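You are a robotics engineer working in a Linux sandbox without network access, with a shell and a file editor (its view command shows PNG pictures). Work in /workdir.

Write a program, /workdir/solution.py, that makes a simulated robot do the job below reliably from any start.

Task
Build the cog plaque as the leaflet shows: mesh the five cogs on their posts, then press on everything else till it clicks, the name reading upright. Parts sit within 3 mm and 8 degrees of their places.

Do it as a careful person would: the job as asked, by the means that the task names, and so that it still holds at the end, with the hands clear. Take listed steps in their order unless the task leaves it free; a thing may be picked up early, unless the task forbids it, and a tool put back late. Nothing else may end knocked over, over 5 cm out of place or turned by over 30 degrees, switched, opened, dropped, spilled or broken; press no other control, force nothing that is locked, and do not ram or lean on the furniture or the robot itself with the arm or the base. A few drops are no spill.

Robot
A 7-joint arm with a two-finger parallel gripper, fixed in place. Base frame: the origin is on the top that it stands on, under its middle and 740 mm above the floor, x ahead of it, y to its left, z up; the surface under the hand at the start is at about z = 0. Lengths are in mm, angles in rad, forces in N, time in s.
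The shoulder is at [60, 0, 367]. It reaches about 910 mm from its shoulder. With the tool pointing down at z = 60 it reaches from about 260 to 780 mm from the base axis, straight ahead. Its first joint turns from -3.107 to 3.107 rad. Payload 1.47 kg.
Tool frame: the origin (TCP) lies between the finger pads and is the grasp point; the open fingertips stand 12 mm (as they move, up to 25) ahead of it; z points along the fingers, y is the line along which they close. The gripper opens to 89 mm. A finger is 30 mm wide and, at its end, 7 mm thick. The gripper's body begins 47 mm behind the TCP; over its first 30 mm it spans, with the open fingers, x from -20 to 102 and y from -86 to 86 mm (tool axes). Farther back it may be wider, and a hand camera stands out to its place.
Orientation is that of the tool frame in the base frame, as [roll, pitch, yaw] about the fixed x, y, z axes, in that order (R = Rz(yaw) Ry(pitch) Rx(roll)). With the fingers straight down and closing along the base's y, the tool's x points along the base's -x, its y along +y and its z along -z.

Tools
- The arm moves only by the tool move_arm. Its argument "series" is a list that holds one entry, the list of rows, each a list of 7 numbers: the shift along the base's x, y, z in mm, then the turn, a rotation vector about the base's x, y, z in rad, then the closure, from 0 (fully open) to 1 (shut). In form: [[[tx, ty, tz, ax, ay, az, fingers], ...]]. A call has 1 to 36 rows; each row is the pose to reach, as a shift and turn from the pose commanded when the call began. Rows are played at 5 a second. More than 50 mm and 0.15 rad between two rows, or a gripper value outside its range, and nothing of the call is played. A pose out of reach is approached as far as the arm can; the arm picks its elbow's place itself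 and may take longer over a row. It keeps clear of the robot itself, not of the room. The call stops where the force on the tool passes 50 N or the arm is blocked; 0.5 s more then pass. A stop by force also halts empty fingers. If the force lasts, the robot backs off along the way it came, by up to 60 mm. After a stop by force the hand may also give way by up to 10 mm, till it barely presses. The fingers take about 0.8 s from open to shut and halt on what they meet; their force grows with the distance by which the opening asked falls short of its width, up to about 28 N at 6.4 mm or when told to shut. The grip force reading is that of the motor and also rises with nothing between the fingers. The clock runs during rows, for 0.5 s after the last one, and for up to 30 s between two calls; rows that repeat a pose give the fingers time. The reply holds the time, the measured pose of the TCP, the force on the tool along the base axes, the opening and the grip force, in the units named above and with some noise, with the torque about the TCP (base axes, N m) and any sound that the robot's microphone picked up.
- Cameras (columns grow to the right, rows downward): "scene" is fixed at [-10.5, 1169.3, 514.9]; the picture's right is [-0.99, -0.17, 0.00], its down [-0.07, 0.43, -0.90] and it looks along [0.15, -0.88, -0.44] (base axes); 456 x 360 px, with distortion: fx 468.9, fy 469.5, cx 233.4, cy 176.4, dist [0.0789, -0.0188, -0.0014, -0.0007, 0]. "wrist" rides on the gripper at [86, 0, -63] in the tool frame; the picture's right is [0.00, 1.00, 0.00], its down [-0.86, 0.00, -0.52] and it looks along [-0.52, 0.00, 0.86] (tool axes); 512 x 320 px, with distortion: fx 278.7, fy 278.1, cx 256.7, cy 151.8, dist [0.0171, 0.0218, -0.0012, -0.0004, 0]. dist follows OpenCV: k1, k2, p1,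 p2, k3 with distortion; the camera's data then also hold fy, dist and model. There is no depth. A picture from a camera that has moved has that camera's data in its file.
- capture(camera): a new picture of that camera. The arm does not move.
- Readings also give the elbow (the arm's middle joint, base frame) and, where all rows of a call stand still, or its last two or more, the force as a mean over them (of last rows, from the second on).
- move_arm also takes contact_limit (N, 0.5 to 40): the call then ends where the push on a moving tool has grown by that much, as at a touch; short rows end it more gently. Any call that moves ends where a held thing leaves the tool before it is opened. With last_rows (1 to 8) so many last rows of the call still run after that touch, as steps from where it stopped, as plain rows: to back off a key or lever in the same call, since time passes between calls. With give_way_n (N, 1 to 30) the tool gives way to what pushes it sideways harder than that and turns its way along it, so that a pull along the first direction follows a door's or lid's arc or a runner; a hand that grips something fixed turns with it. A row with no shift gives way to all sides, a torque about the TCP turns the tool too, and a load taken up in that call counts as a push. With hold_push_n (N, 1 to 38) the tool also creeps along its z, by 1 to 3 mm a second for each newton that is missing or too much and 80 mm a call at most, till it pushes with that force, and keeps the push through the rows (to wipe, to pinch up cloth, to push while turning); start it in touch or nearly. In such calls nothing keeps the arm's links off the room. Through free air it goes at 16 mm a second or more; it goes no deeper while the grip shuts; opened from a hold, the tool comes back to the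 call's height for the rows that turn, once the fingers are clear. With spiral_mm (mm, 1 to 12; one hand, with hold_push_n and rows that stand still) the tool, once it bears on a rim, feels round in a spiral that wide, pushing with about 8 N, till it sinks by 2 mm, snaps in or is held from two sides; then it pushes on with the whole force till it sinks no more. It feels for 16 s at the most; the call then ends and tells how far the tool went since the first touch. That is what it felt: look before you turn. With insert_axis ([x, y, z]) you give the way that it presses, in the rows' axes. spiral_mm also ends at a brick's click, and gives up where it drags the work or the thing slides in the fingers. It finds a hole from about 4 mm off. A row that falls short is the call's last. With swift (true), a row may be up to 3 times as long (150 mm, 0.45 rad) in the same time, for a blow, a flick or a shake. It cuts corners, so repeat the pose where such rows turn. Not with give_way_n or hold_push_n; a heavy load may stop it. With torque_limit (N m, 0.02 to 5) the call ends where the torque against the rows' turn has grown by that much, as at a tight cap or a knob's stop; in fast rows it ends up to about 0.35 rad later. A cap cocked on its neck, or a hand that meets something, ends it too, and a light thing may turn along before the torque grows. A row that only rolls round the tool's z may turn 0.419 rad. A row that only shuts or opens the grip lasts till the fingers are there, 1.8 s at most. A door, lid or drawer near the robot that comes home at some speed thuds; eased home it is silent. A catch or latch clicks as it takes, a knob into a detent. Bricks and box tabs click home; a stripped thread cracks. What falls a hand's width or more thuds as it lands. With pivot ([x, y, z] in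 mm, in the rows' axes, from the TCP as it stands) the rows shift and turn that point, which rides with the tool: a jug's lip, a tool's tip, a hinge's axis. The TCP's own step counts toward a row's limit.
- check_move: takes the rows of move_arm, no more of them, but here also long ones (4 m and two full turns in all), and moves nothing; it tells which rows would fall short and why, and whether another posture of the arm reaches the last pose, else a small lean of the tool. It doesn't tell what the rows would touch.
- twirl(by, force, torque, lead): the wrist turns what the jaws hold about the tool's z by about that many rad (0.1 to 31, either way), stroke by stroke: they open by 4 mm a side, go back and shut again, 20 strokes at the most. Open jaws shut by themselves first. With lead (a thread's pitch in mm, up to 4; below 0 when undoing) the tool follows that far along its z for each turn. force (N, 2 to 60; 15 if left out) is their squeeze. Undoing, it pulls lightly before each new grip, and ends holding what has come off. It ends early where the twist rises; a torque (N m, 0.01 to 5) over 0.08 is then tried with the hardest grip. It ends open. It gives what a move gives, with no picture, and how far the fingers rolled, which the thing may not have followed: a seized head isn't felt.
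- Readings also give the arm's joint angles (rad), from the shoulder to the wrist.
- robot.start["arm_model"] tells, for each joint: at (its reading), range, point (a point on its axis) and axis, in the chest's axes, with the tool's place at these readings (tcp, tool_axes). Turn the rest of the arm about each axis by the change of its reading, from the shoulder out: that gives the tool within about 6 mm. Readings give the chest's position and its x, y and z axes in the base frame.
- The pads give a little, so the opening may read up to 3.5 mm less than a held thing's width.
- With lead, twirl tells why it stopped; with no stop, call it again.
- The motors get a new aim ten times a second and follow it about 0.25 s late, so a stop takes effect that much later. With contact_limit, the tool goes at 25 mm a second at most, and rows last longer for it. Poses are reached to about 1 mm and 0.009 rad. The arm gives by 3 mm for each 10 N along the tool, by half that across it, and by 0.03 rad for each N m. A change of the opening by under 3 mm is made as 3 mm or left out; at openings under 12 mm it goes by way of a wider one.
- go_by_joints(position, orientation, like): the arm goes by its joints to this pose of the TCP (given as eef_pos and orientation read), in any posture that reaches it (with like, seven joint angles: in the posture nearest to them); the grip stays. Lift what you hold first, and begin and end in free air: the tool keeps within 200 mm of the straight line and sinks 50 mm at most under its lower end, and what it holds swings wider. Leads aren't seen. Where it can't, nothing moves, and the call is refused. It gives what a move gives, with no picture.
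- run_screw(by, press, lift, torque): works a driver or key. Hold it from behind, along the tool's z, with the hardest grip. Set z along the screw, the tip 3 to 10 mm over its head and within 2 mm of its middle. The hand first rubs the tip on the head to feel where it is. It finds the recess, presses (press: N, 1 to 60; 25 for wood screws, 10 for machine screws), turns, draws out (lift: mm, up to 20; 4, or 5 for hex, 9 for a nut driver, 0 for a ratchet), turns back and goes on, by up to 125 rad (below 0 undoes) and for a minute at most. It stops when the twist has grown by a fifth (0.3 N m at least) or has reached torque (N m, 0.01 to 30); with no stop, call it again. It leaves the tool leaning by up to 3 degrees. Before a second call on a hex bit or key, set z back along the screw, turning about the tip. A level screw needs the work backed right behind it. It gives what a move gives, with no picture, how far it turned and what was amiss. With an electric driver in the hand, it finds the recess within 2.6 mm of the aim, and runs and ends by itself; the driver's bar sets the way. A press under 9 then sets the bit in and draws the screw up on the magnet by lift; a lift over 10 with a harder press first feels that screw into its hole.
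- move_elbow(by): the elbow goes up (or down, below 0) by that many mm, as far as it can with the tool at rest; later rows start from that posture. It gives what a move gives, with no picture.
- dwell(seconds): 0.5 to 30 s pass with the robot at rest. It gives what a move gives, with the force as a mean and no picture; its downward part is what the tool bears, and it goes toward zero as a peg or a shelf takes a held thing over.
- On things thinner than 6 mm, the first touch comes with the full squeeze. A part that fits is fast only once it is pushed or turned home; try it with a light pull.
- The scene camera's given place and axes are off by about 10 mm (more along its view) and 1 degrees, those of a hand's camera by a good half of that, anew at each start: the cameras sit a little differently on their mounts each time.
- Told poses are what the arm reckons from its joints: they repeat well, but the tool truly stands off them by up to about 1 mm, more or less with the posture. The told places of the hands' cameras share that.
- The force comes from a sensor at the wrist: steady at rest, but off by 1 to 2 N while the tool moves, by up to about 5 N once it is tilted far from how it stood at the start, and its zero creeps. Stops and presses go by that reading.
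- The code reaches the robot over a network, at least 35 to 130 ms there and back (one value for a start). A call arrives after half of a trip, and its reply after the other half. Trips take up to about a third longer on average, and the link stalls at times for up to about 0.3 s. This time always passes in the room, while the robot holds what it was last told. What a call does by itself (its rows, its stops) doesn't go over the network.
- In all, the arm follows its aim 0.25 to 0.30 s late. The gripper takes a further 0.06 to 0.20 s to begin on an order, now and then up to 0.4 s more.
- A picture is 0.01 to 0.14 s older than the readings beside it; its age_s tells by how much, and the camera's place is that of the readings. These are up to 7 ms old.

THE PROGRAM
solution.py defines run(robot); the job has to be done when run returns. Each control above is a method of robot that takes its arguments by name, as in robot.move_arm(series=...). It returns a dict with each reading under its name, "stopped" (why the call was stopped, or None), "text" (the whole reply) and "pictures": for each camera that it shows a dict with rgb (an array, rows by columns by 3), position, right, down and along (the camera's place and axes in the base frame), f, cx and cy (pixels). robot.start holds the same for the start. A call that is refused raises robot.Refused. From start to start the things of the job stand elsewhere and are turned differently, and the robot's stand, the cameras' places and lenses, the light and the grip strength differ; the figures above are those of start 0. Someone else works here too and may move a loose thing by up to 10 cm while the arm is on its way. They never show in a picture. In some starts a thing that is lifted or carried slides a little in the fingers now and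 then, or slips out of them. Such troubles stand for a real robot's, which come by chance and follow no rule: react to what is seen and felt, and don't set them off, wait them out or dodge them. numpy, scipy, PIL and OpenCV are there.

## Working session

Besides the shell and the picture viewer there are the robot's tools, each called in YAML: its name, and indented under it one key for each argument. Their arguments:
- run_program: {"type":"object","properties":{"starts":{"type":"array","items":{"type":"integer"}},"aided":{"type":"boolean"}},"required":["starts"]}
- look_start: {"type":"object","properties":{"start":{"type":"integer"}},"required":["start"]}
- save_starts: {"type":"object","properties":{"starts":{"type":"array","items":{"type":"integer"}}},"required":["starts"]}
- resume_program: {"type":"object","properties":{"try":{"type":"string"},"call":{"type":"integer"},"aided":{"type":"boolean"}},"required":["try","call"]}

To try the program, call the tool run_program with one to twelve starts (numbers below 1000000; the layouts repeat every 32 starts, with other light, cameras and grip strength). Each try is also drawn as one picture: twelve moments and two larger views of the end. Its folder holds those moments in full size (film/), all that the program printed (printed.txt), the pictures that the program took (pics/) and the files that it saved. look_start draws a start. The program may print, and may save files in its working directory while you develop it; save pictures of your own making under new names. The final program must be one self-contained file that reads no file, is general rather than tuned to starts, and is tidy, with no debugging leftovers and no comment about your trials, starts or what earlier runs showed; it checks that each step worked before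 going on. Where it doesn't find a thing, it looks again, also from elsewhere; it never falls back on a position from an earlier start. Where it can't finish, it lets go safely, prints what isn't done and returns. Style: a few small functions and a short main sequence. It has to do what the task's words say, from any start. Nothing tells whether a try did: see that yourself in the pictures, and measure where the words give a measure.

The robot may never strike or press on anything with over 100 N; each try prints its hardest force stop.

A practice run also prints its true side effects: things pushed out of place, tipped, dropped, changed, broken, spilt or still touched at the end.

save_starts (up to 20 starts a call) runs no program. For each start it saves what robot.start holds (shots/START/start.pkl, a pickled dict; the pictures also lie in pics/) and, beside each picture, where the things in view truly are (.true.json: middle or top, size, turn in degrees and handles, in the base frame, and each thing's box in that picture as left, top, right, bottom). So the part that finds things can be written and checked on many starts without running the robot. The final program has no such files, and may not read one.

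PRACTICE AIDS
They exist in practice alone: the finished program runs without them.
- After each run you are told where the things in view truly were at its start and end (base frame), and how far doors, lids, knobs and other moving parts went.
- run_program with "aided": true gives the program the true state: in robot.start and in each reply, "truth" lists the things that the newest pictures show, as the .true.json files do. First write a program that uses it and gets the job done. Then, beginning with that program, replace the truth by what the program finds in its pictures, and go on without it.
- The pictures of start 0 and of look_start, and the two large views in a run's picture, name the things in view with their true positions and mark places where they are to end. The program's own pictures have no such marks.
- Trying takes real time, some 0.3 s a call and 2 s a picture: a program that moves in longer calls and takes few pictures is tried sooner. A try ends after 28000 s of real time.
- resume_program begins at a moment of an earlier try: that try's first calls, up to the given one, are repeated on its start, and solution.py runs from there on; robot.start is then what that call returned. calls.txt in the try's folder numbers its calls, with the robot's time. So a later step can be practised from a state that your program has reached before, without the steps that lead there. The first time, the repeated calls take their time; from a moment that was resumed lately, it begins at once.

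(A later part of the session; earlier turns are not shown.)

```bash
cd /workdir; cat src/80_act.py src/85_main.py; cat dev/devtail.py
```

```text
# ---------------------------------------------------------------- handling

def holds(arm, grip):
    return abs(arm.gap - grip.width + 0.4) < 2.2 if grip.firm else arm.gap > 8


def squeezed(kind, T, firm):
    """A part's pose in the tool's frame once the pads have centred it and, in a firm grip, set it square."""
    middle = apply(T, Z * np.mean(kind.band[1:]) if firm else kind.shape.middle)
    turn = np.cross(T[:3, 1] * np.sign(T[1, 1]), Y) if kind is NAME else np.cross(T[:3, 2], unit(T[:3, 2] * [1, 0, 1]))
    return pose(middle * [1, 0, 1], turn * firm) @ pose(-middle) @ T


def grasp(cell, part, grip, joints):
    """Shut the fingers on a part, after a last look that it is still there."""
    arm, kind = cell.arm, part.kind
    arm.fingers(grip.opening + 14)
    cell.travel(part.pose @ grip.pose @ pose(-Z * APPROACH), joints)
    shot = cell.photo()
    seen = refine(kind, [shot], part.pose, [2, 2, 0.2, 0.005, 0.005, 0.05], 3)
    log("last look", shot.n, round(agreement(kind, [shot], seen), 2), seen[:3, 3] - part.pose[:3, 3], err(kind, seen))
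    if agreement(kind, [shot], seen) < 0.7 * kind.least or np.linalg.norm(seen[:3, 3] - part.pose[:3, 3]) > 4:
        raise Trouble(f"the {kind.name} is no longer where it was seen")
    part.pose, T = seen, seen @ grip.pose
    arm.fingers(grip.opening)
    arm.line(T @ pose(-Z * 20))
    arm.line(T @ pose(-Z * 5), step=4, contact_limit=4)
    to_floor = clearance(carried(T, hand_balls(grip.opening)[:28]), cell.floor()) < 1.2
    arm.line(T @ pose(Z * 2.5 * to_floor), step=2, contact_limit=3)
    around = (inv(T) @ arm.pose)[2, 3] > (-3.5 if to_floor else -2.2)
    if around:
        arm.fingers(0)
    say(arm, f"short {-(inv(T) @ arm.pose)[2, 3]:.1f} shut")
    if not (around and holds(arm, grip)):
        part.misses += (T,)
        arm.fingers(grip.opening)
        arm.line(T @ pose(-Z * APPROACH), step=12)
        raise Trouble(f"the fingers did not get round the {kind.name}")


def release(arm):
    """Open the fingers a little and lift them clear."""
    arm.fingers(arm.gap + 6.4)
    arm.line(shifted(arm.pose, Z * 45), step=12)


def pick(cell, part, grip, joints):
    arm, kind = cell.arm, part.kind
    grasp(cell, part, grip, joints)
    cell.loose.remove(part)
    cell.held = Part(kind, squeezed(kind, inv(arm.pose) @ part.pose, grip.firm), part.setbacks)
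    cell.grip = replace(grip, pose=inv(cell.held.pose))
    arm.line(shifted(arm.pose, Z * LIFT), step=12)
    if not holds(arm, grip):
        raise Trouble(f"the {kind.name} has slipped out")


def check_hold(cell, shot):
    """Measure how the part sits between the fingers. Returns whether it is seen there."""
    arm, kind = cell.arm, cell.held.kind
    if not holds(arm, cell.grip):
        raise Trouble(f"the {kind.name} has slipped out")
    T = arm.pose @ inv(cell.grip.pose)
    across, sight = arm.pose[:3, 1], unit(apply(T, kind.shape.middle) - shot.eye)
    axes = block_diag(*(np.c_[np.cross(across, way), across, way] for way in (sight, T[:3, 2])))
    pads = apply(T, Z * np.mean(kind.band[1:]))
    tips = rad([0, 12, -12, 25, -25])
    fits = [refine(kind, [shot], pose(pads, across * tip) @ pose(-pads) @ T, [2, 1.2, 0.1, 0.01, 0.03, 0.06], 3, axes) for tip in tips]
    scores = np.array([agreement(kind, [shot], fit) for fit in fits]) - 0.07 * (tips != 0)
    seen = fits[np.argmax(scores)]
    log("in hand", shot.n, (scores * 100).astype(int), (seen[:3, 3] - T[:3, 3]) @ axes[:3, :3], np.degrees(turn_of(seen @ inv(T))) @ axes[3:, 3:], err(kind, seen))
    if scores.max() > 0.55 * kind.least:
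        cell.held.pose = inv(arm.pose) @ seen
    return scores.max() > 0.55 * kind.least


def let_go(cell):
    """Leave the held part where it is. Returns the part."""
    part, cell.held = cell.held, None
    part.pose = cell.arm.pose @ part.pose
    cell.loose.append(part)
    release(cell.arm)
    return part


def set_down(cell):
    """Put the held part on a free spot of the mat."""
    arm = cell.arm
    found = rest_landing(cell, cell.held, cell.grip) or rest_landing(cell, cell.held, cell.grip, slack=5)
    if found is None:
        raise Trouble(f"there is no place to set the {cell.held.kind.name} down")
    end, joints = found
    cell.travel(shifted(end, Z * 30) @ inv(cell.held.pose), joints)
    if cell.grip.firm:
        check_hold(cell, cell.photo())
    arm.line(shifted(end, Z * 14) @ inv(cell.held.pose))
    arm.line(shifted(end, -Z * 12) @ inv(cell.held.pose), step=2, contact_limit=3)
    say(arm, f"set down {(arm.pose @ cell.held.pose)[2, 3] - end[2, 3]:.1f}")
    let_go(cell)


def free_hand(cell):
    """Empty the hand after a step that went wrong."""
    arm = cell.arm
    if cell.held and arm.gap > 3:
        with suppress(Trouble):
            set_down(cell)
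    if cell.held and arm.gap > 3:
        arm.line(shifted(arm.pose, -Z * arm.pose[2, 3]), step=5, contact_limit=3)
    if cell.held:
        part = let_go(cell)
        part.pose = resting(part.kind, part.middle, 0, 0, cell.floor())


# ---------------------------------------------------------------- fitting parts

def push(cell, force, **options):
    return cell.arm.line(cell.arm.pose, rest=2, hold_push_n=force, insert_axis=[0, 0, -1], **options)


def off_seat(cell, seat):
    """How far the held part's foot is beside its place, and how far above it."""
    x, y, z = (inv(cell.plaque @ seat.pose) @ cell.arm.pose @ cell.held.pose)[:3, 3]
    return np.hypot(x, y), z


def hover(cell, seat):
    """Bring the held part over its seat, making sure of the hold and of the plaque. Returns the pose to go for."""
    for checked in (False, True):
        found = seat_landing(cell, cell.held, seat)
        if found is None:
            raise Trouble(f"the {seat.kind.name} cannot be brought to its place as it is held")
        end, joints = found
        cell.travel(shifted(end, Z * (seat.rise - seat.left + HOVER)) @ inv(cell.held.pose), joints)
        shot = cell.photo()
        if not check_hold(cell, shot) and cell.held.setbacks < 3:
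            raise Trouble(f"the {seat.kind.name} does not sit well in the fingers")
        if checked or plaque_is_steady(cell, shot):
            return end
        find_plaque_again(cell)


def engage(cell, seat):
    """Feel the held part onto its post or into its hole."""
    arm, clicks = cell.arm, cell.arm.clicks
    for width in (3.5, 5):
        mouth = shifted(hover(cell, seat), Z * (seat.rise - seat.left))
        arm.line(shifted(mouth, Z * 3) @ inv(cell.held.pose), step=4, contact_limit=4)
        if holds(arm, cell.grip):
            push(cell, 5, spiral_mm=width)
        beside, above = off_seat(cell, seat)
        say(arm, f"engage beside {beside:.1f} above {above:.1f} {v6(inv(mouth) @ arm.pose @ cell.held.pose)}")
        if arm.clicks > clicks or holds(arm, cell.grip) and beside < 4.5 and above < seat.rise - 2.3:
            return
        arm.line(shifted(arm.pose, Z * (seat.rise + HOVER - above)), step=6)
    raise Trouble(f"the {seat.kind.name} does not find its place")


def mesh(cell, seat):
    """Turn a cog that stands on its neighbour's teeth until it drops between them."""
    arm = cell.arm
    for share in (0.25, -0.5, 0.75, -0.35, -0.3, None):
        if off_seat(cell, seat)[1] < 2.5:
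            return
        if share:
            foot = (arm.pose @ cell.held.pose)[:3, 3]
            arm.line(pose(foot + Z * 2.5, Z * share * 2 * np.pi / seat.kind.teeth) @ pose(-foot) @ arm.pose)
            push(cell, 4, spiral_mm=1)
            say(arm, f"mesh {off_seat(cell, seat)}")
    arm.line(shifted(arm.pose, Z * (seat.rise + 5)), step=6)
    raise Trouble(f"the {seat.kind.name} does not mesh")


def seen_in_seat(cell, seat, part, least, rises=(0,)):
    """The pose in which a picture shows a part in its seat; Trouble if it is not there or shows better higher up."""
    kind, shot, home = seat.kind, cell.photo(), cell.plaque @ seat.pose
    T = home @ pose(Z * seat.left / 2, Z * yaw_of(inv(home) @ part.pose))
    spread = [0.7, 0.7, 0.3, 0.005, 0.005, 0.1] if kind.teeth else [0.7, 0.7, 1.5, 0.05, 0.05, 0.05]
    fits = [refine(kind, [shot], shifted(T, Z * rise), spread, 2.5) for rise in rises]
    scores = [agreement(kind, [shot], fit) for fit in fits]
    log("in seat", shot.n, (np.array(scores) * 100).astype(int), v6(inv(T) @ fits[0]), err(kind, fits[0]))
    if scores[0] < max(least * kind.least, max(scores) - 0.1):
        raise Trouble(f"the {kind.name} does not stand in its place")
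    return fits[0]


def push_till_click(cell, forces, clicks, **options):
    """Push ever harder until a further click is heard, then ease off."""
    for force in forces:
        if cell.arm.clicks <= clicks:
            push(cell, force, **options)
            say(cell.arm, f"push {force}")
    cell.arm.line(shifted(cell.arm.pose, Z * max(0.3 * cell.arm.force[2], 0)))


def press(cell, seat, part, clicks):
    """Press a part that stands in its seat home with the shut fingertips, which give way sideways so that the push is straight."""
    arm, kind = cell.arm, seat.kind
    top = apply(cell.plaque @ seat.pose, Z * kind.shape.levels[-1])
    tips = pose(Z * tip_reach(0), Y * np.pi)
    found = landing(cell, tips, 0, [pose(top, Z * turn) for turn in YAWS], 35, cell.obstacles(but=part))
    if found is None:
        raise Trouble(f"there is no room to press the {kind.name}")
    T = found[0] @ inv(tips)
    arm.fingers(0)
    cell.travel(shifted(T, Z * 35), found[1])
    seen_in_seat(cell, seat, part, 0.8)
    arm.line(shifted(T, Z * 10))
    arm.line(shifted(T, -Z * 4), step=3, contact_limit=3)
    say(arm, f"touch {arm.pose[2, 3] - T[2, 3]:.1f}")
    push_till_click(cell, (8, 14, 20, 26, 33), clicks, give_way_n=1)
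    arm.line(shifted(arm.pose, Z * 35), step=12)
    if arm.clicks <= clicks:
        raise Trouble(f"the {kind.name} does not click")


def seat_part(cell, seat):
    """Fit the held part. Returns it, with its pose on the plaque."""
    arm, kind, clicks = cell.arm, seat.kind, cell.arm.clicks
    engage(cell, seat)
    if kind.teeth:
        mesh(cell, seat)
    elif kind is not PIN:
        push_till_click(cell, (12, 18), clicks)
    part = let_go(cell)
    if kind.teeth:
        part.pose = seen_in_seat(cell, seat, part, 0.5, (0, 5))
    elif arm.clicks <= clicks:
        press(cell, seat, part, clicks)
    cell.loose.remove(part)
    return Part(kind, pose(seat.pose[:3, 3], Z * yaw_of(inv(cell.plaque) @ part.pose)))


def twist(cell, handle, axis, angle):
    """Take a fitted part and turn it about an upright axis."""
    arm, part, blocks = cell.arm, Part(handle.kind, cell.plaque @ handle.pose), cell.obstacles(but=handle)
    turns = np.array([pose(axis, Z * angle * share) @ pose(-axis) for share in np.linspace(0, 1, 12)])
    for grip in sorted(firm_grips(part, blocks, True), key=lambda grip: grip.cost):
        T = part.pose @ grip.pose
        if clearance(carried(turns @ T, hand_balls(grip.width + 6)), blocks).min() > 0:
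            joints = cell.posture([T @ pose(-Z * APPROACH), T, turns[-1] @ T], blocks)
            if joints is not None:
                grasp(cell, part, grip, joints)
                arm.play(turns @ arm.pose, contact_limit=15)
                say(arm, f"twisted {np.degrees(angle):.0f}")
                return release(arm)
    raise Trouble(f"the {part.kind.name} cannot be gripped")


# ---------------------------------------------------------------- the job

STEPS = ([(kind, kind.post) for kind in COGS] + [(KNOB, BRASS.post)] + [(CAP, kind.post) for kind in COGS]
         + [(PIN, hole) for hole in HOLES] + [(DIAL, DIAL_AT), (NAME, NAME_AT)])
ANY_TURN, NO_TURN = rad(np.arange(0, 360, 10)), np.zeros(1)


def cog_seat(cell, kind):
    """A cog's seat, with its teeth turned to fall between those of the cog before it."""
    if kind is BRASS:
        return Seat(kind, pose([*kind.post, COG_SEAT]), NO_TURN, POST_TOP - COG_SEAT)
    before = cell.fitted[STEPS[COGS.index(kind) - 1]]
    x, y = np.subtract(kind.post, before.kind.post)
    line = np.arctan2(y, x)
    turn = line + np.pi - (np.pi - before.kind.teeth * (line - yaw_of(before.pose))) / kind.teeth
    return Seat(kind, pose([*kind.post, COG_SEAT], Z * turn), np.arange(kind.teeth) * 2 * np.pi / kind.teeth, POST_TOP - COG_SEAT)


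def seat_for(cell, kind, place):
    if kind.teeth:
        return cog_seat(cell, kind)
    if kind is KNOB:
        brass = cell.fitted[BRASS, place]
        read_turn(cell, brass)
        return Seat(kind, brass.pose @ KNOB_ON_BRASS, ANY_TURN, CRANK_TOP - KNOB_ON_BRASS[2, 3], 1)
    if kind is CAP:
        return Seat(kind, pose([*place, CAP_SEAT]), ANY_TURN, POST_TOP - CAP_SEAT)
    if kind is PIN:
        return Seat(kind, pose([*place, -PIN_SHANK]), ANY_TURN, PIN_SHANK, 4, rad(11))
    return Seat(kind, pose([*place, 0]), NO_TURN, PEG_TOP)


def install(cell, kind, place):
    """Fit one part, setting it down and taking it anew where its grip does not serve or something goes wrong."""
    for _ in range(10):
        try:
            log("==", kind.name, place, cell.arm.reply["t"])
            seat = seat_for(cell, kind, place)
            part = locate(cell, kind)
            if part is None:
                return print(f"No loose {kind.name} is found.")
            part.setbacks += 1
            grip, joints, direct = choose_grip(cell, part, seat)
            log("at", part.middle, "tilt", tilt_deg(part.pose), "yaw", round(np.degrees(yaw_of(part.pose)), 1), "key", np.degrees(grip.key), inv(grip.pose)[:3, 3], round(grip.width), round(grip.opening), "direct" if direct else "stage" if grip.firm else "loose", err(kind, part.pose))
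            pick(cell, part, grip, joints)
            if direct:
                cell.fitted[kind, place] = seat_part(cell, seat)
                return None
            cell.held.setbacks -= 2
            set_down(cell)
        except Trouble as trouble:
            print(f"Trying again: {trouble}.")
            free_hand(cell)
    return print(f"The {kind.name} could not be fitted.")


def straighten(cell, kind, place):
    """Turn the crank or the dial, which spin on their posts, until it points as in the leaflet. Returns whether it does."""
    handle, part = cell.fitted[kind, place], cell.fitted[BRASS if kind is KNOB else kind, place]
    for _ in range(8):
        try:
            off = read_turn(cell, part)
            if kind is KNOB:
                handle.pose = part.pose @ KNOB_ON_BRASS
            if abs(off) < rad(3.5):
                return True
            twist(cell, handle, apply(cell.plaque, [*place, 0]), -np.clip(off, -0.8, 0.8))
        except Trouble as trouble:
            print(f"Trying again: {trouble}.")
    return False


def shows(shot, kind, T):
    """Whether a picture shows a part at a pose, and the name plate with its name upright."""
    fit = refine(kind, [shot], T, [1, 1, 0.5, 0.005, 0.005, 0.05], 2.5)
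    log("shows", shot.n, kind.name, round(agreement(kind, [shot], fit) / kind.least, 2))
    return agreement(kind, [shot], fit) > 0.6 * kind.least and not (kind is NAME and underline([shot], fit))


def inspect(cell):
    """Look over the plaque from well above it, and count the pressed-on parts that are not in their places as loose again."""
    cell.arm.fingers(FULL_GAP)
    overview = cell.look(cell.plaque[:3, 3], 230, yaw_of(cell.plaque) + np.pi / 2, rad(15))
    for step, part in list(cell.fitted.items()):
        kind, T = part.kind, cell.plaque @ part.pose
        if not (kind.teeth or shows(overview, kind, T) or shows(top_view(cell, T[:3, 3]), kind, T)):
            del cell.fitted[step]
            cell.loose.append(Part(kind, T))


def build(cell):
    """Go through the steps that are still open. Nothing is pressed on before all the cogs are in."""
    for kind, place in [step for step in STEPS if step not in cell.fitted]:
        install(cell, kind, place)
        if (kind, place) not in cell.fitted:
            if kind.teeth:
                return
        elif kind in (KNOB, DIAL) and not straighten(cell, kind, place):
            print(f"Not done: the {kind.name} does not point as in the leaflet.")


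def run(robot):
    cell = Cell(robot)
    try:
        get_bearings(cell)
        log("bearings", cell.arm.reply["t"], v6(cell.arm.mount), v6(cell.plaque), cell.sheet is not None)
        survey(cell)
        log("survey", cell.arm.reply["t"], len(cell.loose))
        for _ in range(2):
            if len(cell.fitted) < len(STEPS):
                build(cell)
                inspect(cell)
    except Trouble as trouble:
        print(f"Stopped: {trouble}.")
        free_hand(cell)
        cell.arm.line(shifted(cell.arm.pose, Z * 60))
    undone = [kind.name for kind, place in STEPS if (kind, place) not in cell.fitted]
    print(f"Not fitted: {', '.join(undone)}." if undone else "All parts are fitted.")
    final_look(cell)

# ---- dev only
np.set_printoptions(precision=1, suppress=True, linewidth=200)
_logf=open('log.txt','w')
def log(*a): print(*a,file=_logf,flush=True)
_print=print
def print(*a,**k):
    _print(*a,**k)
    if not k: log('!!',*a)
def v6(T): return np.r_[T[:3,3],np.degrees(turn_of(T))]
def tilt_deg(T): return round(float(np.degrees(np.arccos(np.clip(T[2,2],-1,1)))))
def say(a,tag=''):
    r=a.reply; extra=[l for l in r['text'].split('\n') if not l.startswith(('t:','eef','orient','contact_f','ft_t','finger_','joint','elbow','chest','mean f'))]
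    log(tag,'t',r['t'],a.pose[:3,3],'F',a.force,'gap',a.gap,r['finger_force'],extra or '')
def keep(a,name,cam='wrist'):
    s=a.shot(cam); cv2.imwrite(name+'.png',s.rgb[:,:,::-1].astype(np.uint8)); return s
import pickle
_photo=Cell.photo
def _logged(self,*a):
    s=_photo(self,*a); _logged.n+=1
    d=dict(s.__dict__); d['rgb']=np.round(s.rgb/self.white).astype(np.uint8); d['white']=self.white
    d['plaque']=self.plaque; d['mat']=self.mat; d['sheet']=self.sheet; d['joints']=self.arm.joints; d['t']=self.arm.reply['t']; d['closure']=self.arm.closure
    enc=lambda p:(p.kind.name,p.pose,p.setbacks)
    d['loose']=[enc(p) for p in self.loose]; d['fitted']=[enc(p) for p in self.fitted.values()]; d['held']=self.held and enc(self.held)
    d['truth']=TRUTH[0]
    pickle.dump((d,self.arm.pose,self.arm.gap),open(f'p{_logged.n:03d}.pk','wb')); s.n=_logged.n; return s
_logged.n=0
Cell.photo=_logged
_read=Arm.read
def _rd(self,reply):
    st=_read(self,reply)
    odd=[l for l in reply['text'].split('\n') if l.startswith('heard') and 'snap' not in l]
    if odd or st and not any(w in st for w in('it sank','as much as was asked')): log('?? t',reply['t'],self.pose[:3,3],'gap',self.gap,st,odd)
    return st
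Arm.read=_rd
def final_look(cell):
    if cell.plaque is not None:
        cell.arm.fingers(80); s=cell.look(cell.plaque[:3,3]+Z*10,215,yaw_of(cell.plaque)+np.pi/2,rad(15)); cv2.imwrite('final.png',np.clip(s.rgb[:,:,::-1],0,255).astype(np.uint8))
        log('final',s.n,cell.arm.reply['t'],'clicks',cell.arm.clicks)
TRUTH=[[]]
class _Spy:
    def __init__(self,robot): self.r=robot
    def __getattr__(self,n): return getattr(self.r,n)
    def capture(self,**k):
        r=self.r.capture(**k); t=r.get('truth') or []; TRUTH[0]=t['things'] if isinstance(t,dict) else t; return r
_ai=Arm.__init__
def _ainit(self,robot): _ai(self,_Spy(robot))
Arm.__init__=_ainit
def err(kind,T):
    ts=[t for t in TRUTH[0] if kind.name in t['name']]
    if not ts: return ''
    m=apply(T,kind.shape.middle); t=min(ts,key=lambda t:np.linalg.norm(m-t['centre']))
    return f"err {m-t['centre']} tilt {tilt_deg(T)}/{t['tilt']}"+(f" yaw {np.degrees(yaw_of(T)):.0f}/{t['yaw']:.0f}" if kind.teeth or kind in (DIAL,NAME) else '')
```

```bash
cd /workdir; cat src/40_room.py; cat dev/sec.sh dev/trk.py dev/fin.py; python3 dev/fin.py 028
```

```text
# ---------------------------------------------------------------- obstacles

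class Block:
    """A box from z = low to high in a pose; with a radius its upright edges are rounded, up to a cylinder."""

    def __init__(self, T, half, low, high, radius=0.0, margin=0.0):
        self.pose = T @ pose(Z * (low + high) / 2)
        self.half, self.radius, self.margin = np.array([*half, (high - low) / 2]), radius, margin

    def distance(self, points):
        q = abs((points - self.pose[:3, 3]) @ self.pose[:3, :3]) - self.half
        flat = np.hypot(np.maximum(q[..., 0], 0), np.maximum(q[..., 1], 0)) + np.minimum(q[..., :2].max(-1), 0) - self.radius
        return np.hypot(np.maximum(flat, 0), np.maximum(q[..., 2], 0)) + np.minimum(np.maximum(flat, q[..., 2]), 0)

    def skin(self):
        """Points that span the block."""
        steps = [np.linspace(-h, h, int(h / 15) + 2) for h in self.half]
        corners = np.stack(np.meshgrid(*steps), -1).reshape(-1, 1, 3)
        points = (corners + self.radius * heading(np.arange(16) * np.pi / 8)).reshape(-1, 3)
        return apply(self.pose, np.unique(points.round(3), axis=0))


def rod(T, radius, low, high, margin=0.0):
    return Block(T, (0, 0), low, high, radius, margin)


def rooms(balls, blocks):
    """The room, up to 30 mm, that each block leaves to each set of balls (x, y, z, radius)."""
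    room = np.full((len(blocks),) + balls.shape[:-2], 30.0)
    middle = balls[..., :3].mean(tuple(range(balls.ndim - 2)))
    spread = (np.linalg.norm(balls[..., :3] - middle, axis=-1) + balls[..., 3]).reshape(-1, len(middle)).max(0)
    for k, block in enumerate(blocks):
        near = balls[..., block.distance(middle) < spread + block.margin + 30, :]
        room[k] = (block.distance(near[..., :3]) - near[..., 3] - block.margin).min(-1, initial=30)
    return room


def clearance(balls, blocks):
    return rooms(balls, blocks).min(0, initial=30)


def carried(poses, balls):
    """A set of balls at each of several poses."""
    poses = np.asarray(poses)
    centres = balls[:, :3] @ poses[..., :3, :3].swapaxes(-1, -2) + poses[..., None, :3, 3]
    return np.concatenate([centres, np.broadcast_to(balls[:, 3:], centres.shape[:-1] + (1,))], -1)


def hide(shot, hulls, grow=1):
    """Mark as hidden the pixels that some sets of points span, and so many pixels around them."""
    for points in hulls:
        points = points[(points - shot.eye) @ shot.pose[:3, 2] > 15]
        if len(points) > 2:
            outline = cv2.convexHull(np.round(shot.project(points)).astype(np.int32))
            cv2.fillConvexPoly(shot.hidden, outline, 1)
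            cv2.polylines(shot.hidden, [outline], True, 1, 2 * grow + 1)


COLUMN = rod(pose([60, 0, 0]), 52, 100, 420, 5)
STAND = [rod(pose(), 123, 0, 72, 5), Block(pose([0, 44, 0]), (139, 175), 72, 104, margin=5), COLUMN,
         rod(pose([-90, 180, 0]), 32, 100, 1200, 10)]
MAT_HALF, MAT_TOP = (380, 130), 6.0
RAIL_AT, RAIL_TOP = 345, 18.0
SHEET_HALF, SHEET_LEAN = (210, 149), rad(63)


SHEET_PICTURES = [(0.55, [(-178, 0), (-73, -17), (-89, -78), (-197, -59)]),
                  (0.15, [(-45, 19), (61, 1), (46, -60), (-61, -40)]),
                  (0.05, [(74, 15), (197, 15), (197, -67), (74, -67)])]


def sheet_pose(mat, x, y, yaw=0.0):
    """The middle of the leaflet's sheet, when the middle of its foot stands at this place by the mat."""
    return mat @ pose([x, y, 0], Z * yaw) @ pose(turn=X * SHEET_LEAN) @ pose([0, SHEET_HALF[1], 0])


def find_sheet(shot, mat, step=2.5):
    """The leaflet's pose, from the three dark pictures in its lower row, and how well they fit."""
    pattern = np.ones((45, 169), np.float32)
    for shade, corners in SHEET_PICTURES:
        cv2.fillConvexPoly(pattern, np.round(np.add(corners, (210, 85)) / step).astype(np.int32), shade)
    pattern = blur(pattern, 1.2)
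    best = (-1, None)
    for foot in range(135, 211, 5):
        for yaw in rad(np.arange(-12, 13, 2)):
            middle = sheet_pose(mat, 0, foot, yaw)
            rgb, valid = shot.flatten(middle @ pose([0, -87, 0]), (330, 55), step)
            level = np.log(rgb.mean(2) + 25)
            seen = np.where(valid, level, np.median(level)).astype(np.float32)
            score, at = peak(cv2.matchTemplate(seen, pattern, cv2.TM_CCOEFF_NORMED))
            if score > best[0]:
                best = (score, middle @ pose(X * (at[0] * step - 120)))
    return best[1], best[0]
#!/bin/sh
# sec.sh run pattern [nth] : the log sections whose header matches
awk -v p="$2" '/^==/{on=($0~p)} on' /workdir/runs/$1/log.txt | sed 's/np.float64//g;s/array//g;s/  */ /g;s/; the commanded pose is now the measured one//' | grep -v '^bedded\|^bore' | cut -c1-${3:-210}
import pickle,glob,sys,numpy as np
run,name=sys.argv[1:3]; last=None
for f in sorted(glob.glob(f'/workdir/runs/{run}/p*.pk')):
    d,T,g=pickle.load(open(f,'rb'))
    ts=[(np.round(t["centre"],1).tolist(),round(t['yaw']),t['tilt']) for t in d['truth'] if name in t['name']]
    if ts and ts!=last: print(f[-7:-3],round(d['t']),ts); last=ts
import cv2,glob,sys,numpy as np
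ims=[]
for d in sorted(glob.glob(f'/workdir/runs/{sys.argv[1]}_*'),key=lambda d:int(d.split('start')[1])):
    im=cv2.imread(d+'/final.png')
    im=np.zeros((320,512,3),np.uint8) if im is None else im
    im=np.ascontiguousarray(im[10:290,40:472]); cv2.putText(im,d.split('/')[-1],(4,14),0,.5,(0,255,255)); ims.append(im)
while len(ims)%4: ims.append(ims[0]*0)
cv2.imwrite('/workdir/pics/fin.png',np.vstack([np.hstack(ims[i:i+4]) for i in range(0,len(ims),4)]))[ WARN:0@0.038] global loadsave.cpp:275 findDecoder imread_('/workdir/runs/028_start52/final.png'): can't open/read file: check file path/integrity
```

View /workdir/pics/fin.png

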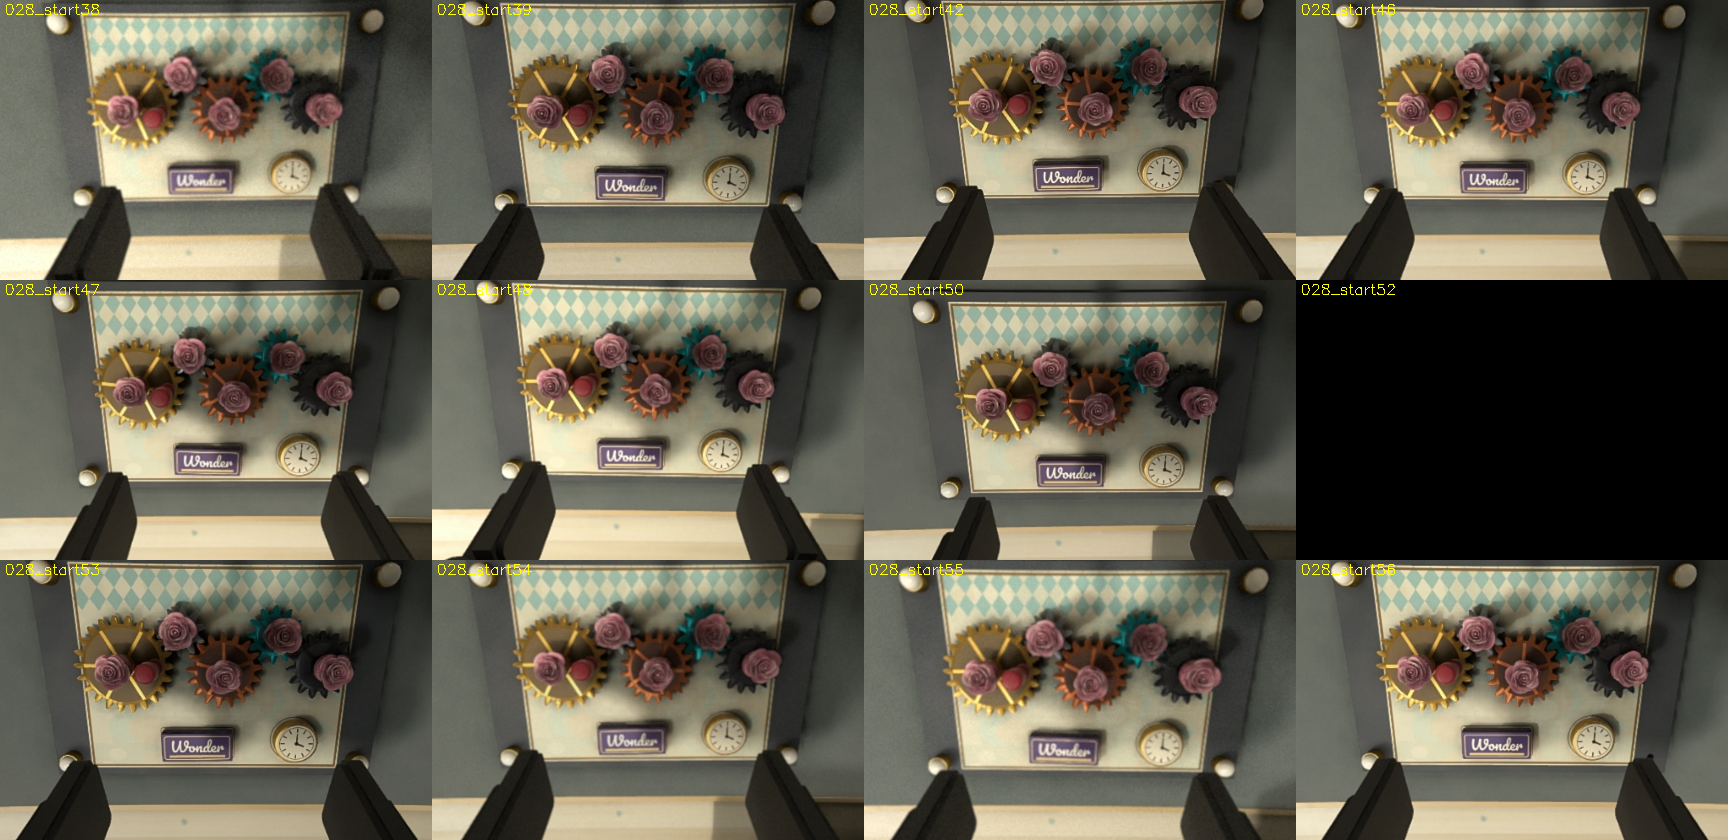

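```bash
cd /workdir; for r in 38 47 50; do echo == $r; python3 dev/trk.py 028_start$r brass | awk '{print $1,$2,$(NF-1)}' | uniq -f2 | tr '\n' ';'; echo; grep -n "^==\|^crank\|^twisted" runs/028_start$r/log.txt | cut -c1-110 | sed -n 6,24p; done
```

```text
== 38
p001 8 -90,;p069 492 -100,;p091 728 -99,;p092 741 -100,;p118 1044 -99,;
53:== crank knob (-67.5, 8.5) 287.2
54:crank 43 [-66.8   8.5   4.2   0.1  -0.1   0.1] err [ 0.2  0.  -0.2] tilt 0/0 yaw -90/-90
64:== crank knob (-67.5, 8.5) 341.8
65:crank 51 [-66.9   8.4   4.2   0.1   0.1   0.1] err [ 0.2  0.  -0.3] tilt 0/0 yaw -90/-90
77:crank 59 [-67.    8.3   4.5   0.1  -0.1   0.1] err [ 0.1  0.3 -0. ] tilt 0/0 yaw -90/-90
78:== rose cap (-67.5, 8.5) 406.4
88:== rose cap (-24.6, 33) 443.9
103:== rose cap (6.8, 5) 498.9
116:== rose cap (42.3, 31.8) 544.4
127:== rose cap (77.6, 9.3) 579.5
138:== pearl pin (-116, -70) 628.9
146:== pearl pin (-116, -70) 673.8
159:== pearl pin (-116, 70) 735.5
167:== pearl pin (-116, 70) 771.2
181:== pearl pin (116, 70) 830.8
191:== pearl pin (116, -70) 888.6
202:== dial (64.2, -52) 941.0
213:== name plate (-14, -56) 1002.8
== 47
p001 9 -90,;p059 423 -86,;p062 449 -92,;p068 496 -91,;p072 537 -96,;
53:== crank knob (-67.5, 8.5) 303.6
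54:crank 43 [-66.9   8.3   4.1   0.   -0.2  -0.1] err [-0.6 -0.1 -0.3] tilt 0/0 yaw -90/-90
65:== crank knob (-67.5, 8.5) 359.4
66:crank 51 [-67.    8.3   4.3   0.   -0.2  -0.1] err [-0.6  0.  -0.1] tilt 0/0 yaw -90/-90
79:crank 59 [-67.2   8.4   4.4   0.   -0.2   4.2] err [-0.5  0.3  0. ] tilt 0/0 yaw -86/-86
82:twisted -4 t 442.1 [285.8 369.   73.4] F [-0.3 -1.8  0.5] gap 12.8 27.9 
83:crank 62 [-67.2   8.6   5.3   0.    0.   -1.4] err [-0.3  0.3  0.9] tilt 0/0 yaw -91/-92
84:== rose cap (-67.5, 8.5) 453.2
93:== rose cap (-24.6, 33) 492.6
108:== rose cap (6.8, 5) 544.6
119:== rose cap (42.3, 31.8) 585.0
128:== rose cap (77.6, 9.3) 620.4
138:== pearl pin (-116, -70) 662.7
146:== pearl pin (-116, -70) 705.9
157:== pearl pin (-116, 70) 767.9
164:== pearl pin (-116, 70) 822.5
174:== pearl pin (116, 70) 875.6
182:== pearl pin (116, 70) 915.1
194:== pearl pin (116, -70) 979.2
== 50
p001 9 -90,;p027 194 -91,;p032 238 -92,;p037 276 -94,;p059 447 -95,;p062 473 -91,;p072 562 -95,;p143 1354 -96,;
53:== crank knob (-67.5, 8.5) 318.3
54:crank 43 [-66.8   8.    4.4   0.1  -0.2  -3.7] err [-0.1  0.1 -0. ] tilt 0/0 yaw -94/-94
65:== crank knob (-67.5, 8.5) 368.3
66:crank 51 [-66.7   8.1   4.2   0.1  -0.2  -3.7] err [-0.1  0.1 -0.2] tilt 0/0 yaw -94/-94
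80:crank 59 [-67.3   8.1   4.4   0.1  -0.1  -4.9] err [-0.1 -0.4 -0.1] tilt 0/0 yaw -95/-95
83:twisted 5 t 466.3 [287.2 317.3  73.2] F [-0.8 -1.2  0.3] gap 12.9 21.9 
84:crank 62 [-67.3   8.3   4.8   0.   -0.   -0.7] err [ 0.2 -0.4  0.3] tilt 0/0 yaw -91/-91
85:== rose cap (-67.5, 8.5) 477.6
94:== rose cap (-24.6, 33) 515.8
109:== rose cap (6.8, 5) 569.3
122:== rose cap (42.3, 31.8) 628.6
133:== rose cap (77.6, 9.3) 668.8
144:== pearl pin (-116, -70) 758.5
153:== pearl pin (-116, 70) 806.8
161:== pearl pin (-116, 70) 853.1
175:== pearl pin (116, 70) 920.1
190:== pearl pin (116, -70) 996.3
198:== pearl pin (116, -70) 1047.0
208:== pearl pin (116, -70) 1096.8
```

```bash
cd /workdir; for r in 38 47 50; do echo == $r; dev/sec.sh 028_start$r 'cap .-' 170; done
```

```text
== 38
== rose cap (-67.5, 8.5) 406.4
examine 61 [(0.61), (0.53)] tilt 7
at [168.1 494.5 15.5] tilt 0 yaw -4.7 key [ 0. -240.6] [-0. 0. 29.] 22 34 direct err [ 0.1 -0.5 0.5] tilt 0/0
last look 63 0.46 [-0.5 -0.3 0.1] err [-0.4 -0.7 0.6] tilt 0/0
short 0.2 shut t 424.5 [167.3 494. 35.4] F [-0.5 -0.1 0.9] gap 22.4 27.7 
in hand 64 [36 25 34 20 13] [-0.3 0.1 0.1] [ 0. -0.9 -0.1] err [ 0.4 0.6 -0.1] tilt 1/2
marks [0.7 0.5 0.4 0.1 0.2 0.2 0.2 0.3]
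engage beside 1.0 above 0.9 [ 0.9 0.4 -6.1 0.3 1.1 0.3] t 439.3 [287.5 341.2 72.1] F [-0.4 -0.6 4.6] gap 22.4 27.7 ['the tool went since the first touch: [0.3, -1.1, 0.5]
push 12 t 440.5 [287.6 341.2 70.9] F [-2.6 -2.4 10. ] gap 22.4 27.9 ['heard: snap']
== rose cap (-24.6, 33) 443.9
examine 65 [(0.6), (0.47)] tilt 6
at [348.2 105.6 15.5] tilt 0 yaw 8.9 key [ 0. -240.6] [ 0. -0. 29.] 22 34 direct err [ 0.2 -0.4 0.5] tilt 0/0
last look 67 0.5 [ 0.4 -0.2 -0. ] err [ 0.7 -0.5 0.5] tilt 0/0
short -0.6 shut t 467.8 [349.2 105.5 34.5] F [-0.2 0.4 0.6] gap 21.6 27.6 
in hand 68 [22 13 24 15 28] [-2. 0.5 3.2] [ -0.3 -26.3 -1.2] err [ 0.3 0.1 -2.4] tilt 26/0
marks [0.5 0.7 0.2 0. 0.2 0.2 0.2 0.3 0.3 0.4]
engage beside 2.3 above 0.7 [-2.2 -0.2 -6.3 0.1 0.8 -0.2] t 480.1 [300.9 302.2 71. ] F [-2.3 0.3 4.6] gap 21.6 27.7 ['the tool went since the first touch: [-2.0, -0.2, -5
push 12 t 481.3 [300.9 302.5 70.7] F [-2.1 -1.5 11. ] gap 21.6 28.2 
push 18 t 482.5 [301.7 302.8 70.2] F [-2.1 -2.9 16.5] gap 21.6 28.2 
in seat 69 [57] [-0.4 -0.1 2.9 -2.8 -9.7 -0.2] err [1. 0.6 1.3] tilt 10/22
touch 1.7 t 494.6 [312.1 300.4 87.5] F [-0.4 0.4 0.3] gap 0.0 21.6 ["stopped in row 5: the force on the tool changed by as much as was asked; the commanded pose now lies 
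push 8 t 495.8 [312.9 300.9 85.3] F [-1.5 -1.2 6.3] gap 0.0 21.9 
push 14 t 497.0 [313. 300.8 84.3] F [-2.4 -2.1 12. ] gap 0.0 21.5 ['heard: snap']
== 47
== rose cap (-67.5, 8.5) 453.2
examine 64 [(0.55), (0.64)] tilt 2
at [106.5 287.6 9.6] tilt 0 yaw -0.2 key [ 0. -240.6] [ 0. -0. 29.] 22 34 direct err [-0.5 -0.4 0.6] tilt 0/0
last look 66 0.54 [ 0.3 0.3 -0.1] err [-0.1 -0.1 0.5] tilt 0/0
short -0.2 shut t 471.2 [107.5 287.8 28.9] F [0. 0.9 0.7] gap 21.6 28.0 
in hand 67 [48 30 40 24 21] [0.2 0.1 0.2] [-0. -1.2 -0.2] err [-0.5 0.6 0.1] tilt 1/1
marks [0.8 0.9 0.2 0.4 0.5 0.4 0.3 0.2]
engage beside 0.8 above -0.5 [-0.8 -0.1 -7.5 0.2 0.1 -0.1] t 489.4 [286.1 391.7 70.7] F [-0.7 0.1 4.5] gap 21.6 27.9 ['the tool went since the first touch: [-1.3, -0.1, -
== rose cap (-24.6, 33) 492.6
examine 68 [(0.59), (0.68)] tilt 9
at [107.8 390.9 9.6] tilt 0 yaw 3.9 key [ 0. -240.6] [ 0. -0. 29.] 22 34 direct err [-0.2 -0.1 0.6] tilt 0/0
last look 70 0.41 [-0.6 -0.6 -0.1] err [-0.8 -0.7 0.5] tilt 0/0
short 0.1 shut t 512.1 [107. 390.2 29.2] F [0.3 0.4 0.5] gap 21.2 27.7 
in hand 71 [35 24 40 25 44] [-2.2 -0.2 3.1] [ -0.4 -22.4 -1.2] err [-0.8 -0.2 -1.8] tilt 22/0
marks [0.2 0.3 0.5 0.4 0.3 0.3 0.3 0.2 0.3]
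engage beside 2.6 above 0.4 [-2.5 0.7 -6.6 0.6 0.2 0.3] t 524.6 [300.9 349.5 71.5] F [-0.4 0.9 3.9] gap 21.2 27.6 ['the tool went since the first touch: [-2.1, -0.7, -5.7
push 12 t 525.8 [302.6 349.4 70.4] F [ 1.1 -1.8 10.4] gap 21.2 28.2 
push 18 t 527.0 [303.9 349.7 68.8] F [ 3. -3. 15.3] gap 21.2 28.4 
in seat 72 [60] [ 0.1 0.2 1.9 1.7 -1.5 -0.1] err [-0.9 0.5 1.5] tilt 2/0
touch -0.0 t 540.1 [311.2 349.3 85.9] F [0.3 0.7 1.4] gap 0.0 22.9 ["stopped in row 5: the force on the tool changed by as much as was asked; the commanded pose now lies 
push 8 t 541.3 [311.3 350.7 85.4] F [-0.7 -0.1 6.8] gap 0.0 22.2 
push 14 t 542.6 [311.2 349.9 84.5] F [-1.8 -2. 12.6] gap 0.0 21.6 ['heard: snap']
== 50
== rose cap (-67.5, 8.5) 477.6
examine 64 [(0.67), (0.54)] tilt 5
at [362.4 87.3 15.5] tilt 0 yaw 4.6 key [ 0. -240.6] [ 0. -0. 29.] 22 34 direct err [ 0.4 -0.7 0.5] tilt 0/0
last look 66 0.46 [ 0. 0.3 -0. ] err [ 0.4 -0.4 0.5] tilt 0/0
short -0.8 shut t 502.4 [363. 88. 34.3] F [-0.1 -0.3 0.2] gap 22.4 22.0 
in hand 67 [41 30 38 21 30] [-0.3 0.4 0.2] [-0.1 -1.8 -0.4] err [-0.3 -0.1 0.2] tilt 2/1
marks [0.5 0.5 0.1 0. 0.1 0.1 0.4 0.5 0.5]
engage beside 0.8 above -0.4 [-0.3 -0.7 -7.4 -0.1 0. 0.1] t 512.3 [287.1 341.4 69.9] F [-0.2 -1.2 3.1] gap 22.4 21.6 ['the tool went since the first touch: [-0.1, -1.0, -
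== rose cap (-24.6, 33) 515.8
examine 68 [(0.75), (0.53)] tilt 8
at [137. 363.9 9.5] tilt 0 yaw -10.8 key [ 0. -238.9] [ 0. 0. 30.5] 22 34 direct err [ 1. -0.1 0.5] tilt 0/0
last look 70 0.45 [ 0.4 -0.3 -0. ] err [ 1.4 -0.3 0.5] tilt 0/0
short 0.5 shut t 535.5 [136.8 363.8 31. ] F [-0.3 -0.6 1.8] gap 23.2 21.9 
in hand 71 [36 28 40 25 45] [-2. 1.6 3.3] [ 0.6 -21.7 2.2] err [ 0.3 -1.8 -1.2] tilt 22/0
marks [0.7 0.4 0.5 0.5 0.7 0.4 0.4 0.3 0.3 0.3]
engage beside 2.6 above 0.5 [-1.4 -2.2 -6.5 -0.5 0.4 -0.5] t 549.3 [301.3 301.6 73.4] F [-1.7 -0.3 3.9] gap 23.2 21.5 ['the tool went since the first touch: [-2.5, -0.6, 
push 12 t 550.5 [301.7 302. 72.9] F [-1.5 -2.8 11.4] gap 23.2 21.3 
push 18 t 551.8 [303.4 301.8 71.6] F [ 1.1 -4. 15.8] gap 23.2 21.5 
in seat 72 [59] [-0.5 -0.2 0.4 -0.4 -2. -0.1] err [ 0.3 -0.5 -0.1] tilt 2/0
touch -0.1 t 564.6 [312.4 298.4 85.8] F [ 0.1 -0.5 1.1] gap 0.0 18.0 ["stopped in row 5: the force on the tool changed by as much as was asked; the commanded pose now lie
push 8 t 565.9 [313.4 298.7 85.1] F [-0.3 -2.1 6.5] gap 0.0 18.2 
push 14 t 567.1 [313.3 298.7 84.1] F [-1.2 -2.9 12.3] gap 0.0 17.5 ['heard: snap']
```

```bash
cd /workdir; dev/sec.sh 028_start54 'pin .116, -70' 170 | head -50; dev/sec.sh 028_start56 'pin .116, -70' 170 | head -12;  dev/sec.sh 028_start48 'pin .116, -70' 170 | head -40
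```

```text
== pearl pin (116, -70) 909.7
examine 103 [(0.49), (0.44)] tilt 90
at [ 268.9 -193.2 7.5] tilt 91 yaw 46.9 key [-106. -229.6] [17.3 0. 16.2] 15 27 stage err [-0.1 -0.2 -0.5] tilt 91/91
last look 105 0.47 [ 0.1 -0.1 -0.1] err [ 0. -0.3 -0.6] tilt 91/91
short 0.5 shut t 939.1 [ 269. -192.7 28.1] F [ 0.8 -0.3 0.8] gap 14.8 27.8 
in hand 106 [50 37 24 37 20] [-1.2 -0. -0.2] [-0.1 1.8 -0.1] err [0.7 0.2 0.5] tilt 92/90
set down 0.5 t 954.2 [197.3 465.2 34.6] F [ 1. -0.5 0.9] gap 14.8 28.0 ["stopped in row 10: the force on the tool changed by as much as was asked; the commanded pose now 
== pearl pin (116, -70) 957.5
examine 107 [(0.45), (0.39)] tilt 93
at [199.2 464.1 13.6] tilt 91 yaw -135.2 key [ 84. -124.9] [-24.7 -0. 22. ] 15 27 direct err [1.2 0.1 0.6] tilt 91/91
last look 109 0.33 [ 0.9 0.5 -0.1] err [2.1 0.3 0.5] tilt 91/91
short 0.3 shut t 977.7 [214.7 463.2 33. ] F [ 0.8 -0.1 1.3] gap 14.8 27.7 
!! Trying again: the pearl pin cannot be brought to its place as it is held.
in hand 110 [39 29 17 38 11] [-0. 0.1 0.1] [0. 0.9 0.1] err [ 0.2 1.3 -0. ] tilt 89/90
set down -0.6 t 986.3 [203.1 479. 32.8] F [0.9 0.1 0.9] gap 14.8 27.3 ["stopped in row 10: the force on the tool changed by as much as was asked; the commanded pose now l
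== pearl pin (116, -70) 989.5
examine 111 [(0.53), (0.54)] tilt 92
at [198.9 463.6 13.6] tilt 91 yaw -96.6 key [ 84. -124.9] [-24.7 -0. 22. ] 15 27 direct err [ 0.9 0.6 -0.4] tilt 91/91
last look 113 0.41 [-0.7 1.4 -0.1] err [ 0.4 1.9 -0.5] tilt 91/91
short 0.2 shut t 1008.4 [203.1 479.3 32.8] F [ 1. -0.2 1.2] gap 14.8 28.2 
in hand 114 [40 33 22 13 15] [-0.4 0.7 0.1] [-0. 0.5 0.1] err [ 0.9 -0.6 1.5] tilt 11/12
marks [0.4 0.2 0.4 0.1 0.4 0.2]
engage beside 3.2 above 1.6 [-1.4 -1.9 -6.8 0.1 -0.3 0.7] t 1043.0 [213.1 143.1 44. ] F [ 1.4 -0.1 4.7] gap 14.8 27.7 ['the tool went since the first touch: [1.9, -1.5, -
!! Trying again: there is no room to press the pearl pin.
== pearl pin (116, -70) 1046.6
examine 115 [(0.55), (0.62)] tilt 8
at [210.2 158.4 24.1] tilt 0 yaw 1.9 key [ -15. -152.3] [12.3 -0. 33.5] 15 27 direct err [ 0.2 -0.6 0.1] tilt 0/0
last look 117 0.51 [-0.4 0.5 -0. ] err [-0.2 -0.1 0.1] tilt 0/0
short 0.4 shut t 1085.0 [208.1 161.4 48. ] F [0.9 0.3 0.6] gap 14.8 28.0 
in hand 118 [52 29 41 19 20] [-1. 0. 0.4] [-0.1 -2.2 -0.1] err [-0.4 -0.7 0.8] tilt 2/0
marks [0.9 1. ]
engage beside 1.4 above 0.9 [-1.4 -0.2 -7.1 0.5 -0.3 0.2] t 1097.8 [207.5 155. 48.2] F [ 1. -0.7 3.9] gap 14.8 27.7 ['the tool went since the first touch: [0.8, -0.6, 0.3
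!! Trying again: there is no room to press the pearl pin.
== pearl pin (116, -70) 1100.4
examine 119 [(0.53), (0.62)] tilt 8
at [210.3 157.9 24.1] tilt 0 yaw 110.2 key [ -15. -152.3] [12.3 -0. 33.5] 15 27 direct err [ 0.3 -0.1 0.1] tilt 0/0
last look 121 0.51 [-0.3 0.3 -0. ] err [-0.1 0.3 0.1] tilt 0/0
short 0.7 shut t 1134.2 [208.4 160.9 48.3] F [0.9 0.1 0.8] gap 14.8 28.6 
in hand 122 [53 30 40 8 18] [-2. 0. 0.4] [-0.1 -2.4 0. ] err [-1. -0.1 1.5] tilt 2/1
marks [0.8 0.8]
engage beside 1.2 above 1.4 [-0.3 1.2 -6.6 -0.3 -0.4 0.1] t 1147.2 [207.7 155.9 48.2] F [ 0.8 -0.6 3.6] gap 14.8 27.2 ['the tool went since the first touch: [0.8, -0.6, 0
!! Trying again: there is no room to press the pearl pin.
== pearl pin (116, -70) 1149.7
examine 123 [(0.55), (0.62)] tilt 8
at [210.5 158.3 24.1] tilt 0 yaw 2.2 key [ -15. -152.3] [12.3 0. 33.5] 15 27 direct err [0.5 0.3 0.1] tilt 0/0
last look 125 0.49 [-0.5 0. -0. ] err [-0. 0.4 0. ] tilt 0/0
short 0.8 shut t 1182.9 [207.9 160.8 48.4] F [0.9 0.4 1.1] gap 14.8 28.3 
in hand 126 [51 31 39 20 22] [-1.6 0.1 0.4] [-0.1 -2.3 0.1] err [-0.1 -0.2 1.4] tilt 2/0
marks [0.8 0.9]
engage beside 1.6 above 1.2 [-1.4 -0.6 -6.8 0.5 -0.3 0.5] t 1196.8 [208. 155.3 48.4] F [ 0.6 -0.8 3.7] gap 14.8 27.8 ['the tool went since the first touch: [0.7, -0.6, 0.
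== pearl pin (116, -70) 938.3
examine 104 [(0.66), (0.63)] tilt 87
!! Trying again: the pearl pin cannot be gripped.
== pearl pin (116, -70) 953.0
examine 106 [(0.69), (0.08)] tilt 90
examine 106 [(0.65), (0.63)] tilt 87
!! Trying again: the pearl pin cannot be gripped.
== pearl pin (116, -70) 980.1
examine 109 [(0.71), (0.07)] tilt 89
examine 109 [(0.67), (0.61)] tilt 87
!! Trying again: the pearl pin cannot be gripped.
== pearl pin (116, -70) 1005.8
== pearl pin (116, -70) 873.1
examine 101 [(0.33), (0.18)] tilt 107
examine 101 [(0.17), (0.3)] tilt 105
examine 114 [(0.54), (0.5)] tilt 89
!! Trying again: the pearl pin cannot be gripped.
== pearl pin (116, -70) 953.1
examine 116 [(0.59), (0.55)] tilt 88
!! Trying again: the pearl pin cannot be gripped.
== pearl pin (116, -70) 973.5
examine 118 [(0.57), (0.52)] tilt 89
!! Trying again: the pearl pin cannot be gripped.
== pearl pin (116, -70) 994.8
examine 120 [(0.58), (0.51)] tilt 87
!! Trying again: the pearl pin cannot be gripped.
== pearl pin (116, -70) 1018.4
examine 122 [(0.56), (0.51)] tilt 89
at [577.4 90.6 7.6] tilt 91 yaw 117.3 key [285. -20. 0.] [-7.9 9.1 24.6] 21 33 loose err [-0.6 -1.4 -0.4] tilt 91/91
last look 124 0.49 [-0.3 0. -0.1] err [-1.2 -1.2 -0.5] tilt 91/91
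short 0.5 shut t 1066.3 [569.7 88.4 28.8] F [0.1 0. 1.2] gap 17.1 27.6 
set down -0.3 t 1081.2 [195. 568.7 35.8] F [-0.1 -0.7 0.8] gap 17.1 27.8 ["stopped in row 10: the force on the tool changed by as much as was asked; the commanded pose no
== pearl pin (116, -70) 1083.6
examine 125 [(0.56), (0.52)] tilt 88
at [198.3 563.2 13.6] tilt 91 yaw -4.1 key [ 84. -124.9] [-24.7 -0. 22. ] 15 27 direct err [ 0.3 0.2 -0.4] tilt 91/91
last look 127 0.5 [-0.2 -0.4 -0.1] err [ 0.2 -0.1 -0.5] tilt 91/91
short 0.1 shut t 1101.5 [192.4 576.4 32.7] F [-0.2 -0.8 0.7] gap 14.9 27.7 
in hand 128 [70 46 47 21 26] [-0.9 1.5 -0.1] [ 0.1 -0.7 -0.1] err [-1.6 -0.4 0.6] tilt 12/11
marks [0.7 0.6]
engage beside 2.0 above 0.4 [-0.3 -0.9 -7.8 0.2 -0.8 -0.4] t 1118.2 [197.6 270.2 42.1] F [-1. 0.3 3.3] gap 14.9 27.7 ['the tool went since the first touch: [-1.8, 1.0, -6
in seat 129 [64] [ 1.2 -1.5 -1.4 -5.3 -2.5 0. ] err [-0.2 -0.7 0.7] tilt 6/0
touch -0.8 t 1131.5 [208.4 258.4 60.1] F [-0.2 -0.8 1. ] gap 0.0 22.5 ['heard: snap', "stopped in row 5: the force on the tool changed by as much as was asked; the comman
```

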